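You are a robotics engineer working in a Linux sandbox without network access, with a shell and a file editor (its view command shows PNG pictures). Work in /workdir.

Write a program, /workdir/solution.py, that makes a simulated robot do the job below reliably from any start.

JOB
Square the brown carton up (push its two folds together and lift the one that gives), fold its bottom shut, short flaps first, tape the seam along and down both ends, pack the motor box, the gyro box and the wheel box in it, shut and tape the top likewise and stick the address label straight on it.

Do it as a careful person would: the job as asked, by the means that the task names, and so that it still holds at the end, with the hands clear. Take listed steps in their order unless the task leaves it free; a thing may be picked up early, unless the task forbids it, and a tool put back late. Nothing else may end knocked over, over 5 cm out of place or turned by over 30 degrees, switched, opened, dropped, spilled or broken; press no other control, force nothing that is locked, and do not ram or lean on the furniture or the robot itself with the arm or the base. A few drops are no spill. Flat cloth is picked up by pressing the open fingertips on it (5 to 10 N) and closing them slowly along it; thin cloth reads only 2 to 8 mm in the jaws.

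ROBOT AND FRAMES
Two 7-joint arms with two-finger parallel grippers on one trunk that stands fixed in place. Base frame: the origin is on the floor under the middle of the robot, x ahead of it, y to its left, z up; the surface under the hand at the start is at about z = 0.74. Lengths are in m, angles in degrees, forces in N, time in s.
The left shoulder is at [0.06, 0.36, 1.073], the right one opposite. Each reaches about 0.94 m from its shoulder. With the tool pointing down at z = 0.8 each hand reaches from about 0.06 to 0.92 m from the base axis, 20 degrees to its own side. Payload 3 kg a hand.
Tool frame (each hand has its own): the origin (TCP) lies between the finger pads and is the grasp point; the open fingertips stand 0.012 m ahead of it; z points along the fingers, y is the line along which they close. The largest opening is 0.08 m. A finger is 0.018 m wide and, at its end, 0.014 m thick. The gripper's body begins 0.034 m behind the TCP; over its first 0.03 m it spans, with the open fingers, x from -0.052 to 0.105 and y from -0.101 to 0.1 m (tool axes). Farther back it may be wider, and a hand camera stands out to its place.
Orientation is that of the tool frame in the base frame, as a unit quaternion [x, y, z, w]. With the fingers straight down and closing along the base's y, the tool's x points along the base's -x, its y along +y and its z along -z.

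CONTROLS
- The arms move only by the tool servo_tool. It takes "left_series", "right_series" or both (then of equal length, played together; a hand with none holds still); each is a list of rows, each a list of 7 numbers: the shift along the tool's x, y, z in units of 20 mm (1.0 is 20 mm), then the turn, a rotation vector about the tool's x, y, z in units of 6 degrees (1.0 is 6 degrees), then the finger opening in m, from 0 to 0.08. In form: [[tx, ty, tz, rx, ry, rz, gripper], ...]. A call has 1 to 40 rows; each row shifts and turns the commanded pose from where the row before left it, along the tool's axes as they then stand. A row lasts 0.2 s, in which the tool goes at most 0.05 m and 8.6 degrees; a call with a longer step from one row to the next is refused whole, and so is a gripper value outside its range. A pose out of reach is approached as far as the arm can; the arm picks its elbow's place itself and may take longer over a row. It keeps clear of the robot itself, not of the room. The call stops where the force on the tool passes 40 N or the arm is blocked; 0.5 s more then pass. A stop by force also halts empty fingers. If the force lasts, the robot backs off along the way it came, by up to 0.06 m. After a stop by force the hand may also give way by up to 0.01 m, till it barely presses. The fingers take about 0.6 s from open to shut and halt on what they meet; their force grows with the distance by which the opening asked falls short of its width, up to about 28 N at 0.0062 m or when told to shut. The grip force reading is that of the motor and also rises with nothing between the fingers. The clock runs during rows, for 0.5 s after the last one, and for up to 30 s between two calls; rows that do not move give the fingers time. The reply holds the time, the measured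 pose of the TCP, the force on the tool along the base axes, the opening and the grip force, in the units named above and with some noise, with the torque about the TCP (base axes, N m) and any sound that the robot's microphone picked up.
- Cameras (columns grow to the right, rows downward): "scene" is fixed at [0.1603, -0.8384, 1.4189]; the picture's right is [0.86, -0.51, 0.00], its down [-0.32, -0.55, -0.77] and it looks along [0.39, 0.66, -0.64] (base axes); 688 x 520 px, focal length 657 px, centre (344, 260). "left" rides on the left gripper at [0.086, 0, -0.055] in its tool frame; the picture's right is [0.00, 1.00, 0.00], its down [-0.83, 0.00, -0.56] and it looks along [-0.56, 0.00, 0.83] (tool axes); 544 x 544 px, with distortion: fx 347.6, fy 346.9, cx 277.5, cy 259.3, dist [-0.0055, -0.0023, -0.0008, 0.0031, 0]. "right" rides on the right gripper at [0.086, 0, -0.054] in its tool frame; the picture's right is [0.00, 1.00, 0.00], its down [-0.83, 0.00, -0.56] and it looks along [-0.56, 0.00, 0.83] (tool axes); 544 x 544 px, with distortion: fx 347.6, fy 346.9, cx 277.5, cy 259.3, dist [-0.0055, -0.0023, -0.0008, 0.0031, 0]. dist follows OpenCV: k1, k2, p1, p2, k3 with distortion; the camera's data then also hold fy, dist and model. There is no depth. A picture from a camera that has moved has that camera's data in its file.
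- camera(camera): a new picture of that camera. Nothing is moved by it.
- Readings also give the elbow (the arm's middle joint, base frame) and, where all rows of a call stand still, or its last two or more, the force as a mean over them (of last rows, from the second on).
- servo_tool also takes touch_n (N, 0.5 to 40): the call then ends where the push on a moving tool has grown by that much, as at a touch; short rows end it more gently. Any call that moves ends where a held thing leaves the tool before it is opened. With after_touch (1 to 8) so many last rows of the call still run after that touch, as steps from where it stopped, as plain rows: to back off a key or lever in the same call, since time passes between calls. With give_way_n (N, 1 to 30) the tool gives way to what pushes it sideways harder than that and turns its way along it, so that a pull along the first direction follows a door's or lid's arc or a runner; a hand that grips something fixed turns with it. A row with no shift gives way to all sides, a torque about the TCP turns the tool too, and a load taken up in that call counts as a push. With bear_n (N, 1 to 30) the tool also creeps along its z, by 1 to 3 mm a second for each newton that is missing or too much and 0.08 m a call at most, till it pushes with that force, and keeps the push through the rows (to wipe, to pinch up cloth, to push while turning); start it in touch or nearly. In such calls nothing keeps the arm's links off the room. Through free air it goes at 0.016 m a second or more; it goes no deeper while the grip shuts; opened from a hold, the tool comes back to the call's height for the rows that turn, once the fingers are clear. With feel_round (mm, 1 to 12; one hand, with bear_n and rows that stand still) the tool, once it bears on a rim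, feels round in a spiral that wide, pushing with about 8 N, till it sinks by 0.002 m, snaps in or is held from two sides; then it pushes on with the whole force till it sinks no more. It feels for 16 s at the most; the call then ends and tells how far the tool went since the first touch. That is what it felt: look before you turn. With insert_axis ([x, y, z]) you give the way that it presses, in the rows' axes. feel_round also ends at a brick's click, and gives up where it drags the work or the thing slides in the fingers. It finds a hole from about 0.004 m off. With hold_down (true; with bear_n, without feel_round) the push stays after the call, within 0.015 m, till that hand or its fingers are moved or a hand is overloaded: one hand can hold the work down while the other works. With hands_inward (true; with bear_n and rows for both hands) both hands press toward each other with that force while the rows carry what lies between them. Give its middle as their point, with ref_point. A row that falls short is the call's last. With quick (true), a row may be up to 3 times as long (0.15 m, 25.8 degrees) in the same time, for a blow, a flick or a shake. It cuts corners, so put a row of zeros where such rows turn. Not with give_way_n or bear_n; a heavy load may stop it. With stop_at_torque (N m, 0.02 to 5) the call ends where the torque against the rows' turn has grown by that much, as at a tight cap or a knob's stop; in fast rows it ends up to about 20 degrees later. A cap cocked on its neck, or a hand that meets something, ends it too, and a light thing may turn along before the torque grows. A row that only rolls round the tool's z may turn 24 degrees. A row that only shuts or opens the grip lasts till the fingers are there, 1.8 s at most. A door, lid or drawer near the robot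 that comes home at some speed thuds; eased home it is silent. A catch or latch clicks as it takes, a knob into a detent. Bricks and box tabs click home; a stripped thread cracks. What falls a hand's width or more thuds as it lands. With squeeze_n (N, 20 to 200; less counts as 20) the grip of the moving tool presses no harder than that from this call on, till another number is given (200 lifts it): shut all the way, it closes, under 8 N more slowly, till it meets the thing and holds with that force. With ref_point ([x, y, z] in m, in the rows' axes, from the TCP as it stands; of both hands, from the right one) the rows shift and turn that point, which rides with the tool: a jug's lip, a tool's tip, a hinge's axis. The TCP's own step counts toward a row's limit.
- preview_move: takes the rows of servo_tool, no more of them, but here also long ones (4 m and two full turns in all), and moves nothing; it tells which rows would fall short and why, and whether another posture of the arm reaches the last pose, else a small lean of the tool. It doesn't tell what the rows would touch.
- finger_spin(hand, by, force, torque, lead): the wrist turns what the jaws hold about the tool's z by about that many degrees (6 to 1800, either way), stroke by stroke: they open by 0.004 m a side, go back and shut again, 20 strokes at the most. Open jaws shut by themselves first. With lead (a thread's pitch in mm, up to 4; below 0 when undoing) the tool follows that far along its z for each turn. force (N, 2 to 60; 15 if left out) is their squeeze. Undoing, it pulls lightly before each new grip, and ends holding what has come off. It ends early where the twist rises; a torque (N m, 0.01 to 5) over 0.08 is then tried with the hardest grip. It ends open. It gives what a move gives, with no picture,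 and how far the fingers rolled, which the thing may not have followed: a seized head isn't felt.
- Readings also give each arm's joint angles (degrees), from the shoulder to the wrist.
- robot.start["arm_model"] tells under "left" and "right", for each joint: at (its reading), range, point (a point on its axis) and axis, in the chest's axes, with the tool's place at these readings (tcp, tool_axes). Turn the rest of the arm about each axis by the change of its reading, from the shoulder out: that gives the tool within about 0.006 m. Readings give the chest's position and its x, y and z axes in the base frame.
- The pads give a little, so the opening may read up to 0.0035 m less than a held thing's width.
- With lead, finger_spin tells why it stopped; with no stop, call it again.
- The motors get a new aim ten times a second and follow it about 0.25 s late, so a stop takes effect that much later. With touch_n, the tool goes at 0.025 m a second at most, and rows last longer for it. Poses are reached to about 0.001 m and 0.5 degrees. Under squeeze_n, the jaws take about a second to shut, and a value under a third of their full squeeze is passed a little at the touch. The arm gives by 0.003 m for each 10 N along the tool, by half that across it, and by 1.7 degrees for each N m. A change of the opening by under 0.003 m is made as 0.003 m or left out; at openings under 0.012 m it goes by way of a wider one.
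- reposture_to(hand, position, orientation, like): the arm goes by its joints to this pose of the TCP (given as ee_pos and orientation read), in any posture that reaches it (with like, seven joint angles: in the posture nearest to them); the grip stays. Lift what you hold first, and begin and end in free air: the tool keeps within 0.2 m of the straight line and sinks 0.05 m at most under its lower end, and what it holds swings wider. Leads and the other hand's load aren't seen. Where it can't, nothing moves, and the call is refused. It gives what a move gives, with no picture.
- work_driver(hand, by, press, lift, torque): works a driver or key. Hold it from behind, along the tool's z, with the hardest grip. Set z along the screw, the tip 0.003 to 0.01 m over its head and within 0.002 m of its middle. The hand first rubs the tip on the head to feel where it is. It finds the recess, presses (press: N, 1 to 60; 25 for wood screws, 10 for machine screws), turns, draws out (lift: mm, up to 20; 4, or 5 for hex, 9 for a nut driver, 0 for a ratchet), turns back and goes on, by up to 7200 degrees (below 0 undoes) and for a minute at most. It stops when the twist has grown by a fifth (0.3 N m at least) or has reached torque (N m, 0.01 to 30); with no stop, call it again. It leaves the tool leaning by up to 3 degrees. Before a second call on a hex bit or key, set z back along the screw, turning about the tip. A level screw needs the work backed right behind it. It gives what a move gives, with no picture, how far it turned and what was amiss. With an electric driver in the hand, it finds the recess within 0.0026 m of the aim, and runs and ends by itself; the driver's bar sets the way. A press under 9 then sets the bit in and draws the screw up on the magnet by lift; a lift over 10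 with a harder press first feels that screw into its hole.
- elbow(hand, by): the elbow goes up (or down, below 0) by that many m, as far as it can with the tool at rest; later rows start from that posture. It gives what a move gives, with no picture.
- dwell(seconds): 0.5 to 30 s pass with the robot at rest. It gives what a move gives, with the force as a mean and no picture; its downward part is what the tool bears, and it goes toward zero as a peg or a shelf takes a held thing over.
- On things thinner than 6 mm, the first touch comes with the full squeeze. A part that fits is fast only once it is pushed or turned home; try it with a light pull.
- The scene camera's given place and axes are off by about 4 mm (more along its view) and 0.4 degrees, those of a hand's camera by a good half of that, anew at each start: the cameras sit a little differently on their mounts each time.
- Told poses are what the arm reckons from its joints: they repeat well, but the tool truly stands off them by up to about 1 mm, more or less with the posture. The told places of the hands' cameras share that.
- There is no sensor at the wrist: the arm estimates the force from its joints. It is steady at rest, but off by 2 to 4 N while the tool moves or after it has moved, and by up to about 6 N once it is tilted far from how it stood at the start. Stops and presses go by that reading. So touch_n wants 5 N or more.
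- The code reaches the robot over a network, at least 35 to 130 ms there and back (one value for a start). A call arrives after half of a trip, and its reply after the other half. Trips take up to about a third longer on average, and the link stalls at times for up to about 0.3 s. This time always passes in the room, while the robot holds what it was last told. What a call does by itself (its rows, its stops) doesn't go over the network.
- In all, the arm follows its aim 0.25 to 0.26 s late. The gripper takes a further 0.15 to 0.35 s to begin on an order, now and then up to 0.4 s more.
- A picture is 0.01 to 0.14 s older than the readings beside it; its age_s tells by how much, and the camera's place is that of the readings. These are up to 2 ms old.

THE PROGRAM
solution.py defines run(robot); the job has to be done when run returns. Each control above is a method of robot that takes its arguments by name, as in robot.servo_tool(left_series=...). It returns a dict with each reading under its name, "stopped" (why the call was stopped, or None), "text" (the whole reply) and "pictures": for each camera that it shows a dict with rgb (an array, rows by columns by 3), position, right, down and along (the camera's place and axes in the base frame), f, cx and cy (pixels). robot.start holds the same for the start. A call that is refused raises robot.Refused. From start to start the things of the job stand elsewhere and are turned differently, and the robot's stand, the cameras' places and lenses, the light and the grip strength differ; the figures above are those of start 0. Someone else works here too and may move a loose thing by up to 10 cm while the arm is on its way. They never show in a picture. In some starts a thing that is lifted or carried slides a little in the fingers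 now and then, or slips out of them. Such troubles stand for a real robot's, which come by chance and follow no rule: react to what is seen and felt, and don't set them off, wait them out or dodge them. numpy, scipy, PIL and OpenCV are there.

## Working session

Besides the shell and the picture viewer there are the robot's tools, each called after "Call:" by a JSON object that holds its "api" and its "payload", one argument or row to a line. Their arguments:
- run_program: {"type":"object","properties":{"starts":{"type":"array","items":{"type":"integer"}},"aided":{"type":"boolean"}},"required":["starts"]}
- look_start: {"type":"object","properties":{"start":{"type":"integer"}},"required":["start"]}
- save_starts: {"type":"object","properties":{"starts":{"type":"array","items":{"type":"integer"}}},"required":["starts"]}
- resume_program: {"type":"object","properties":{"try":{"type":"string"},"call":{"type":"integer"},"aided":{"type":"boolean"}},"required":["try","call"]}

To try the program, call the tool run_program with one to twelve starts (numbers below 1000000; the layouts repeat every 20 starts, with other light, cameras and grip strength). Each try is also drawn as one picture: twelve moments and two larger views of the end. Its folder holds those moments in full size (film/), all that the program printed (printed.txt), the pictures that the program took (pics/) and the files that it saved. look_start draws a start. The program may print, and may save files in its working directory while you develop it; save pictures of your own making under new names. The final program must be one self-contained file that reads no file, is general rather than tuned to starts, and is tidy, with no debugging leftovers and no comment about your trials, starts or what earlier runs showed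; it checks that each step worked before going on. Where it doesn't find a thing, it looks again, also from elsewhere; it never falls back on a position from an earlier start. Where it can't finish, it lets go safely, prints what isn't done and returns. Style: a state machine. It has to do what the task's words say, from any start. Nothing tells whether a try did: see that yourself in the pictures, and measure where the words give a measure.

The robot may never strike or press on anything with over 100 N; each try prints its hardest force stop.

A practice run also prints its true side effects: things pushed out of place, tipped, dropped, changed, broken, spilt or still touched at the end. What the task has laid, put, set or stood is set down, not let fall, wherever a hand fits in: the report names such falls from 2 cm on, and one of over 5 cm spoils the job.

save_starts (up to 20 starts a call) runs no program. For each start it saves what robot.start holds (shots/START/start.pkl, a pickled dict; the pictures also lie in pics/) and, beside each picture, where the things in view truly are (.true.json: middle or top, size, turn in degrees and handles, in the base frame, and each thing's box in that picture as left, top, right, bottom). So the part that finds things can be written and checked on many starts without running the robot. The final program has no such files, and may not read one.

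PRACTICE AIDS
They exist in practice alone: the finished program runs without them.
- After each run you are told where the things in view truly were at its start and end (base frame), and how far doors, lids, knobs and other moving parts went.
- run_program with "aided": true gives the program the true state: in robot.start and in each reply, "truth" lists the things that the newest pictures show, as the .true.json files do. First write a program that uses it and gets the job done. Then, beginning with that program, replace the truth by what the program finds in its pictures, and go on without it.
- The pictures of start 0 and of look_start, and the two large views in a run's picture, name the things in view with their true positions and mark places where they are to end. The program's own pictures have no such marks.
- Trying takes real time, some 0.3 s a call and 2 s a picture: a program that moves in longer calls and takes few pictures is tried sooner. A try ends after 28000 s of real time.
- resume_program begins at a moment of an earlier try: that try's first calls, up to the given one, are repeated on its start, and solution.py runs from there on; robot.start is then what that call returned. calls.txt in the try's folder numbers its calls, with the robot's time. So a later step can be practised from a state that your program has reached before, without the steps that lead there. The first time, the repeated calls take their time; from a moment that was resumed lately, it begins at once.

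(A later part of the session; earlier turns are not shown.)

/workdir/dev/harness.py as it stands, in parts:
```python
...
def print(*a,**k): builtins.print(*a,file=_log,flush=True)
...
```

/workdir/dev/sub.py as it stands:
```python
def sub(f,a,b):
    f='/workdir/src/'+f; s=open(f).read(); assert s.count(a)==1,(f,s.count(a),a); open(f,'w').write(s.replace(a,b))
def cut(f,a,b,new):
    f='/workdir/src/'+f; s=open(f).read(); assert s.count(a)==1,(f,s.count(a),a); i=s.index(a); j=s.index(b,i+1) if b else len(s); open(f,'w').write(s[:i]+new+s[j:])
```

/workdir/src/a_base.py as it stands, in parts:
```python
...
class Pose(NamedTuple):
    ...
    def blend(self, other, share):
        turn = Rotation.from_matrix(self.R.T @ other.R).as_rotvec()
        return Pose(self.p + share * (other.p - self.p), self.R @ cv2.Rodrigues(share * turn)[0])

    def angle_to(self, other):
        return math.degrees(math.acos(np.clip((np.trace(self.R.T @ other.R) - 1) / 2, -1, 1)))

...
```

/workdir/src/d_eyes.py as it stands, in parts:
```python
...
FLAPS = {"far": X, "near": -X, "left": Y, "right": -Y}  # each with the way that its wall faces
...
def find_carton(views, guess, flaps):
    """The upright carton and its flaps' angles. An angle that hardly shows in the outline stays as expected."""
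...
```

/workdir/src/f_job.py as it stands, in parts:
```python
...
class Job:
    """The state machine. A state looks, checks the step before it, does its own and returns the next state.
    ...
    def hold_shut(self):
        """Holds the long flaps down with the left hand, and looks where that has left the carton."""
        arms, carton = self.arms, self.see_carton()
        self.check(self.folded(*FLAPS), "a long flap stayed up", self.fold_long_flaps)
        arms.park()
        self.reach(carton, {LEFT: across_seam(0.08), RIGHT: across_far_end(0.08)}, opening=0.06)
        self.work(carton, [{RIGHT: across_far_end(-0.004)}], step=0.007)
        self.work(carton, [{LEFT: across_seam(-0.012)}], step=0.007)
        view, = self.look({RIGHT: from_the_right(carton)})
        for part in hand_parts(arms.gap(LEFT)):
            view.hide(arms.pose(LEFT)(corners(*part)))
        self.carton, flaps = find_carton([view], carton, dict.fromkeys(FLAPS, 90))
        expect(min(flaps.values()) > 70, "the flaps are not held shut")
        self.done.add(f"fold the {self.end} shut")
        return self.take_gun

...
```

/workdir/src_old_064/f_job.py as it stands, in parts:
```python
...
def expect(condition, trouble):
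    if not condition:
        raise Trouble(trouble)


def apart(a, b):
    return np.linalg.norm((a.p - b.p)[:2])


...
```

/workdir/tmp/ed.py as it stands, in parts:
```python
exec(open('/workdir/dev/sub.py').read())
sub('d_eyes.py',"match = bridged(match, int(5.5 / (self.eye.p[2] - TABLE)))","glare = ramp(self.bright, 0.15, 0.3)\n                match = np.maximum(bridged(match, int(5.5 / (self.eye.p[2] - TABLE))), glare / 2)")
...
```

```bash
cd /workdir; cat dev/extra.py; cat dev/build.sh; cat dev/brief.py; cat dev/harness.py 2>/dev/null | head -120; ls dev
```

```text
def gunstate(A):
    A.robot.keep=False; T=[t for t in A.robot.camera(camera='right').get('truth',[]) if t['name']=='red tape gun']; A.robot.keep=True
    if not T: return 'unseen'
    g=T[0]; H=A.pose(RIGHT); a,b=H.inverse()(g['centre']),H.inverse()(g['handles'][0]); d=a-b
    sw=math.degrees(math.atan2(d[1],-d[0])-math.atan2(0.0173,0.0943)); tip=math.degrees(math.atan2(d[2],-d[0]))
    return 'sw %.1f tip %.1f out %.1f'%(sw,tip,-(1e3*((a+b)/2)[0]+5-17))
_go0=Roller.go
def go(self,*sts):
    A=self.arms; h=len(A.heard); _go0(self,*sts); h=A.heard[h:]
    print('   r',A.robot.n,np.round(vec(*self.station)*[1e3,1e3,1,1]),'give',np.round(1e3*self.give(),1)[::2],'slid %.1f'%(1e3*self.slid),np.round(vec(*A.reading['right_ft_force'])@self.carton.R)[::2],'T%.2f'%(vec(*A.reading['right_ft_torque'])@A.pose(RIGHT).R[:,2]),'%.1f'%(1e3*A.gap(RIGHT)),gunstate(A),h.count('rip') or '','snap' if 'snap' in h else '')
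Roller.go=go
_grip0=Arms.grip
def grip(self,hand,o):
    if hand==RIGHT and self.holds(RIGHT): print('   before release',gunstate(self),np.round(self.reading['right_ft_force']))
    _grip0(self,hand,o)
    if hand==RIGHT and o==0: print('   grip force',self.reading['right_finger_force'],gunstate(self))
Arms.grip=grip
_tape=Job.tape
def tape(self):
    print('   raised',gunstate(self.arms),np.round(self.arms.reading['right_ft_force']),self.arms.reading['right_finger_force']); joints(self); return _tape(self)
Job.tape=tape
#!/bin/bash
cd /workdir; echo "$@" > dev/stop
cat src/a_base.py src/b_arms.py src/c_moves.py src/d_eyes.py src/e_room.py src/f_job.py dev/harness.py dev/ctruth.py dev/truth.py dev/extra.py > solution.py; python3 -m py_compile solution.py
OMP_NUM_THREADS=1 python3 -c "import runpy,os; os.chdir('/tmp'); runpy.run_path('/workdir/solution.py')" || echo BUILD BROKEN
import sys,glob,re
for d in sorted(glob.glob('/workdir/runs/%s*'%sys.argv[1])):
    print('####',d.split('/')[-1]); state=''
    try: L=open(d+'/log.txt').read().split('\n')
    except OSError: continue
    for l in L:
        if l.startswith('=='): state=l[3:]; continue
        m=re.search(r'err +(\S+) +(\S+) +(\S+)',l)
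        if m:
            if max(abs(float(m[1])),abs(float(m[2])))<6 and abs(float(m[3]))<3: continue
        elif re.match(r' +\d+ (tape gun|carton|tube|label|\w+ box).* at ',l) or 'taped True' in l or re.match(r' +[lr] \[',l) or not l: continue
        if re.search(r"SOUND.*\['(rip, )*snap(, rip)*'\]",l): continue
        m=re.search(r'roller skew (\S+) shift (\S+) slid (\S+)',l)
        if m and abs(float(m[2])-4)<7 and abs(float(m[3]))<6: continue
        m=re.search(r'in hand \w+ box \[ *(\S+) +\S+ +(\S+) *\] (\S+)',l)
        if m and abs(float(m[1]))<4.5 and float(m[3])<5: continue
        m=re.search(r'in hand red .*\] (\S+)',l)
        if m and float(m[1])<2.6: continue
        if state: print(' ['+state+']'); state=''
        print(l[:int(sys.argv[2]) if len(sys.argv)>2 else 170])

# ================= dev harness
import pickle, glob, builtins, sys, os, traceback, time as _time
np.set_printoptions(suppress=True,linewidth=200,precision=4)
_log=open('log.txt','w')
def print(*a,**k): builtins.print(*a,file=_log,flush=True)
class Spy:
    def __init__(s,r): s.r=r; s.start=r.start; s.n=0; s.state=''; s.T={}
    def __getattr__(s,k):
        f=getattr(s.r,k)
        if not callable(f) or k in('preview_move','Refused'): return f
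        def g(*a,**kw):
            s.n+=1; r=f(*a,**kw); s.reply=r
            if k=='camera':
                T={t['name'].replace('brown carton','C').strip():t for t in r.get('truth',[]) if 'centre' in t}
                pic=r['pictures'][kw['camera']]
                if getattr(s,'keep',True):
                    os.makedirs('data',exist_ok=True)
                    c=kw['camera']; A=s.job.arms; s.T.update(T); s.last=T
                    pickle.dump(dict(T=T,state=s.state,cam=c,hand=tuple(A.pose(c)) if c in HANDS else None,gap=A.gap(c) if c in HANDS else 0,err=s.job.mount_errors.get(c),white=s.job.whites.get(c),carton=tuple(s.job.carton or ()),pic={k:v for k,v in pic.items() if k!='rgb'},png=cv2.imencode('.png',pic['rgb'])[1]),open('data/%03d_%s_%s.pkl'%(s.n,s.state,kw['camera']),'wb'))
            else:
                extra=[l for l in r['text'].split('\n') if ('out of reach' in l or 'itself' in l)]
                if r['stopped'] and 'changed by' not in r['stopped']: print('   STOP',s.n,r['stopped'][:300])
                snd=[r[k] for k in r if 'heard' in k and r[k] and (VERB or str(r[k]).replace('rip','').strip(', '))]
                if snd and getattr(s,'sounds',True): print('   SOUND',s.n,snd)
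                if extra: print('   NOTE',s.n,str(extra)[:300])
            return r
        return g
def tline(T):
    s=''
    for n,t in sorted(T.items()):
        if n.startswith('C ') and 'now' in t and abs(t['now'])>1.6 and n not in('C back wall',) and not(n=='C right wall' and 'C left wall' in T): s+=' %s=%g'%(''.join(w[0] for w in n.split()[1:]),t['now'])
    if 'C' in T: s+=' | C %s yaw %s tilt %s'%(T['C']['centre'],T['C']['yaw'],T['C']['tilt'])
    return s
def peek(job,*cams,tag=''):
    L=job.arms.reading; f=lambda v,n:' '.join('%.*f'%(n,x) for x in v); T={}
    job.robot.keep=False
    for c in (cams or ('left','right')):
        if c: T.update({t['name'].replace('brown carton','C').strip():t for t in job.robot.camera(camera=c).get('truth',[]) if 'centre' in t})
    job.robot.keep=True
    print('  %d t=%.0f %s'%(job.robot.n,L['time_s'],tag),*['%s[%s] F[%s] g%.1f j4=%.0f|'%(h[0],f(L[h+'_ee_pos'],3),f(L[h+'_ft_force'],0),1000*L[h+'_finger_gap'],L[h+'_joint angles'][3]) for h in HANDS],*[L[k] for k in L if 'heard' in k],tline(T))
    return T
def joints(job):
    L=job.arms.reading
    for h in HANDS: print('     ',h[0],np.round(L[h+'_joint angles']).astype(int),'elbow',np.round(L[h+'_elbow'],2))
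def plain(o):
    if isinstance(o,Pose): return ('__pose__',o.p,o.R)
    if isinstance(o,Counter): return o
    if isinstance(o,dict): return {k:plain(v) for k,v in o.items()}
    if type(o) in(list,tuple): return type(o)(plain(v) for v in o)
    if type(o).__name__ in('Room',): return ('__obj__',type(o).__name__,plain(o.__dict__))
    return o
def unplain(o):
    if type(o) is tuple and len(o)==3 and isinstance(o[0],str):
        if o[0]=='__pose__': return Pose(o[1],o[2])
        if o[0]=='__obj__': x=object.__new__(globals()[o[1]]); x.__dict__.update(unplain(o[2])); return x
    if isinstance(o,Counter): return o
    if isinstance(o,dict): return {k:unplain(v) for k,v in o.items()}
    if type(o) in(list,tuple): return type(o)(unplain(v) for v in o)
    return o
def mark(job,name):
    L=job.arms.reading
    job.arms.dwell(0.5); L=job.arms.reading
    pickle.dump(dict(t=L['time_s'],p=np.r_[L['left_ee_pos'],L['right_ee_pos']],state=name,n=job.robot.n,
        job=plain({k:v for k,v in job.__dict__.items() if k not in('robot','arms') and not callable(v) or isinstance(v,Pose)}),arms=plain(dict(aim=job.arms.aim,opening=job.arms.opening))),open('ck_%03d_%s.pkl'%(job.robot.n,name),'wb'))
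    print('==',name,'call',job.robot.n,'t=%.0f'%L['time_s']); job.robot.state=name
def resume(job):
    st=job.robot.start
    if st['time_s']==0: return None
    key=np.r_[st['left_ee_pos'],st['right_ee_pos']]
    for f in sorted(glob.glob('/workdir/runs/*/ck_*_*.pkl'),reverse=True):
        c=pickle.load(open(f,'rb'))
        if 'job' in c and abs(c['t']-st['time_s'])<0.35 and np.abs(c['p']-key).max()<0.0015:
            job.__dict__.update(unplain(c['job'])); job.arms.__dict__.update(unplain(c['arms'])); job.robot.n=c['n']; print('resumed',f); job.robot.state=c['state']
            return getattr(job,c['state'])
    raise RuntimeError('no checkpoint')
base1.py
bias
brief.py
build.sh
ctruth.py
data.py
dry.py
e1.py
e10.py
e11.py
e12.py
e13.py
e14.py
e15.py
e16.py
e2.py
e3.py
e4.py
e5.py
e6.py
e7.py
e8.py
e9.py
env.py
extra.py
extra_roller.py
from.sh
harness.py
kin.py
last.sh
lay.py
lib0.py
logs.sh
maps.py
mont.py
pics.py
scene.py
show.py
stop
sub.py
tails.sh
truth.py
vis.py
x1.py
x2.py
x3.py
x4.py
x5.py
```

```bash
cd /workdir; cat dev/truth.py; cat dev/ctruth.py | head -40; python3 - <<'E'
exec(open('/workdir/dev/sub.py').read())
sub('f_job.py',"""        self.carton, flaps = find_carton([view], carton, dict.fromkeys(FLAPS, 90))
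        expect(min""","""        seen, flaps = find_carton([view], carton, dict.fromkeys(FLAPS, 90))
        self.carton = seen if apart(carton, seen) > 0.009 or carton.angle_to(seen) > 4 else carton.blend(seen, 0.3)
        expect(min""")
E
cat > dev/extra.py <<'E'
_take=Job.tape
def tape(self):
    print('      r [grip force]',self.arms.reading['right_finger_force']); return _take(self)
Job.tape=tape
E
dev/build.sh
```

```text
SPY=[None]; QUAL=[0]
_fit=fit
def fit(*a):
    r=_fit(*a); QUAL[0]=r[1]; return r
def _wrap(name,report):
    f=globals()[name]
    def g(*a,**k):
        try: r=f(*a,**k)
        except Trouble as e: print('   %d %s: %s q%.2f'%(SPY[0].n,name,e,QUAL[0])); raise
        T={}
        for v in a[0]: T.update(getattr(v,'T',{}))
        print('   %d %s'%(SPY[0].n,report(r,T,*a)))
        return r
    globals()[name]=g
def _shape(P,T,views,shape,*a):
    n=shape.name; e=''
    try:
        if n=='carton': t=T['C']; Q=place(*t['centre'][:2],TABLE,t['yaw'])@place(0.069,0,0)
        elif n=='tape gun': t=T['red tape gun']; Q=place(*t['centre'][:2],GUN_HEIGHT,t['yaw'])@place(-0.0523,-0.0173,0)
        elif n=='label feeder': t=T['address label']; Q=place(*t['centre'][:2],0.815,t['yaw']+90)@place(0.038,0,0)
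        elif n=='label': t=T['address label']; Q=place(*t['centre'][:2],0.833,t['yaw']+90)
        else: t=T[n]; Q=place(*t['centre'],t['yaw'])
        e='err '+perr(P,Q,shape.period)
    except KeyError: pass
    q=agreement(views,[(c,w,[P(p) for p in ps]) for c,w,ps in shape.layers])
    return '%s at %.3f %.3f %.0f %s q%.2f'%(n,*P.p[:2],P.yaw,e,q[0]/max(q[1],1))
def _tube(r,T,*a):
    e=''
    try: Q,sh=true_tube(T); e='err %s (%.1f)'%(perr(r[0],Q),sh)
    except Exception: pass
    return 'tube at %.3f %.3f %.0f shear %.1f %s q%.2f'%(*r[0].p[:2],r[0].yaw,r[1],e,QUAL[0])
def _carton(r,T,*a):
    e=''; fs=lambda d:' '.join('%.0f'%x for x in d.values())
    try: Q,fl=true_carton(T,r[0]); e='(%s) err %s sh %s'%(fs(fl),perr(r[0],Q),T.get('C left wall',{}).get('now'))
    except Exception: pass
    return 'carton at %.3f %.3f %.0f flaps %s %s q%.2f'%(*r[0].p[:2],r[0].yaw,fs(r[1]),e,QUAL[0])
_wrap('fit_shape',_shape); _wrap('find_tube',_tube); _wrap('find_carton',_carton); _wrap('is_taped',lambda r,*a:'taped %s'%r)
_picture=Job.picture
def picture(self,hand):
    v=_picture(self,hand); v.T=self.robot.last; g=v.T.get('red tape gun')
    if g and hand==RIGHT and self.arms.holds(RIGHT):
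        a,b=1e3*v.hand.inverse()(g['centre'])-vec(-35,17,0),1e3*v.hand.inverse()(g["handles"][0])-vec(59,0,0)
        if max(np.abs(a).max(),np.abs(b).max())>2.5: print('   gun in hand',np.round(a),np.round(b))
    return v
Job.picture=picture
_leave=Roller.leave
def leave(self): print('   roller skew %.0f slid %.1f gap %.1f'%(self.skew,1e3*self.slid,1e3*self.arms.gap(RIGHT))); _leave(self)
Roller.leave=leave
_cc=Job.check_clamp
def cc(self):
    if self.arms.squeeze()<0.005: print('   squeeze %.1f'%(1e3*self.arms.squeeze()))
    _cc(self)
Job.check_clamp=cc
VERB=False
def run(robot):
    job=Job(Spy(robot)); job.robot=job.arms.robot; SPY[0]=job.robot; job.robot.job=job; state=resume(job); first=state is not None; state=state or job.survey
    stop=open('/workdir/dev/stop').read().split()
    try:
        while state:
            if not first: mark(job,state.__name__)
            if state.__name__ in stop and not first: break
            first=False; n=sum(job.troubles.values())
            state=job.step(state)
            if sum(job.troubles.values())>n:
                peek(job,'scene','left','right'); joints(job)
                if 'trouble' in stop: break
        else: job.let_go()
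    except Exception as e: print('FAIL',traceback.format_exc()[-700:])
    print('end',job.robot.n,job.arms.reading['time_s'],'not done:',[s for s in STEPS if s not in job.done])
_fih=find_slip
def find_slip(view,name,body,w):
    r=_fih(view,name,body,w); e=''
    if name in view.T: e='true %s tilt %s'%(np.round(1e3*(view.hand.inverse()(view.T[name]['centre'])-body.mean(0)),1),view.T[name].get('tilt'))
    if name!='red' or r.angle_to(twist(Z,0))>1.2: print('   in hand',name,np.round(1e3*(r(body)-body).mean(0),1),round(r.angle_to(twist(Z,0)),1),'q%.2f'%QUAL[0],e)
    return r
def middle(T):
    for a,b in(('C','C back wall'),('C left wall','C right wall')):
        if a in T and b in T: return (vec(*T[a]['centre'])+vec(*T[b]['centre']))/2
def true_tube(T): return place(*middle(T)[:2],ON_SIDE,T['C']['yaw']),90-T['C left wall']['now']
def true_carton(T,guess):
    c=middle(T)
    yaw=T['C']['yaw'] if 'C' in T else heading(vec(*T['C left wall']['centre'])-vec(*T['C right wall']['centre']))
    P=place(*c[:2],guess.p[2],guess.yaw+wrap(yaw-guess.yaw,180)); flaps=dict(far=0,near=0,left=0,right=0)
    for n,t in T.items():
        if n.endswith('flap'):
            q=P.inverse()(t['centre'])
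            if ('bottom' in n)==(guess.p[2]>0.82): flaps[('left' if q[1]>0 else 'right') if n.split()[1] in('front','back') else ('far' if q[0]>0 else 'near')]=t['now']
    return P,flaps
def perr(P,T,period=360):
    d=T.inverse()(P.p)*1e3; return '%5.1f %5.1f %5.1f'%(d[0],d[1],wrap(P.yaw-T.yaw,period))
```

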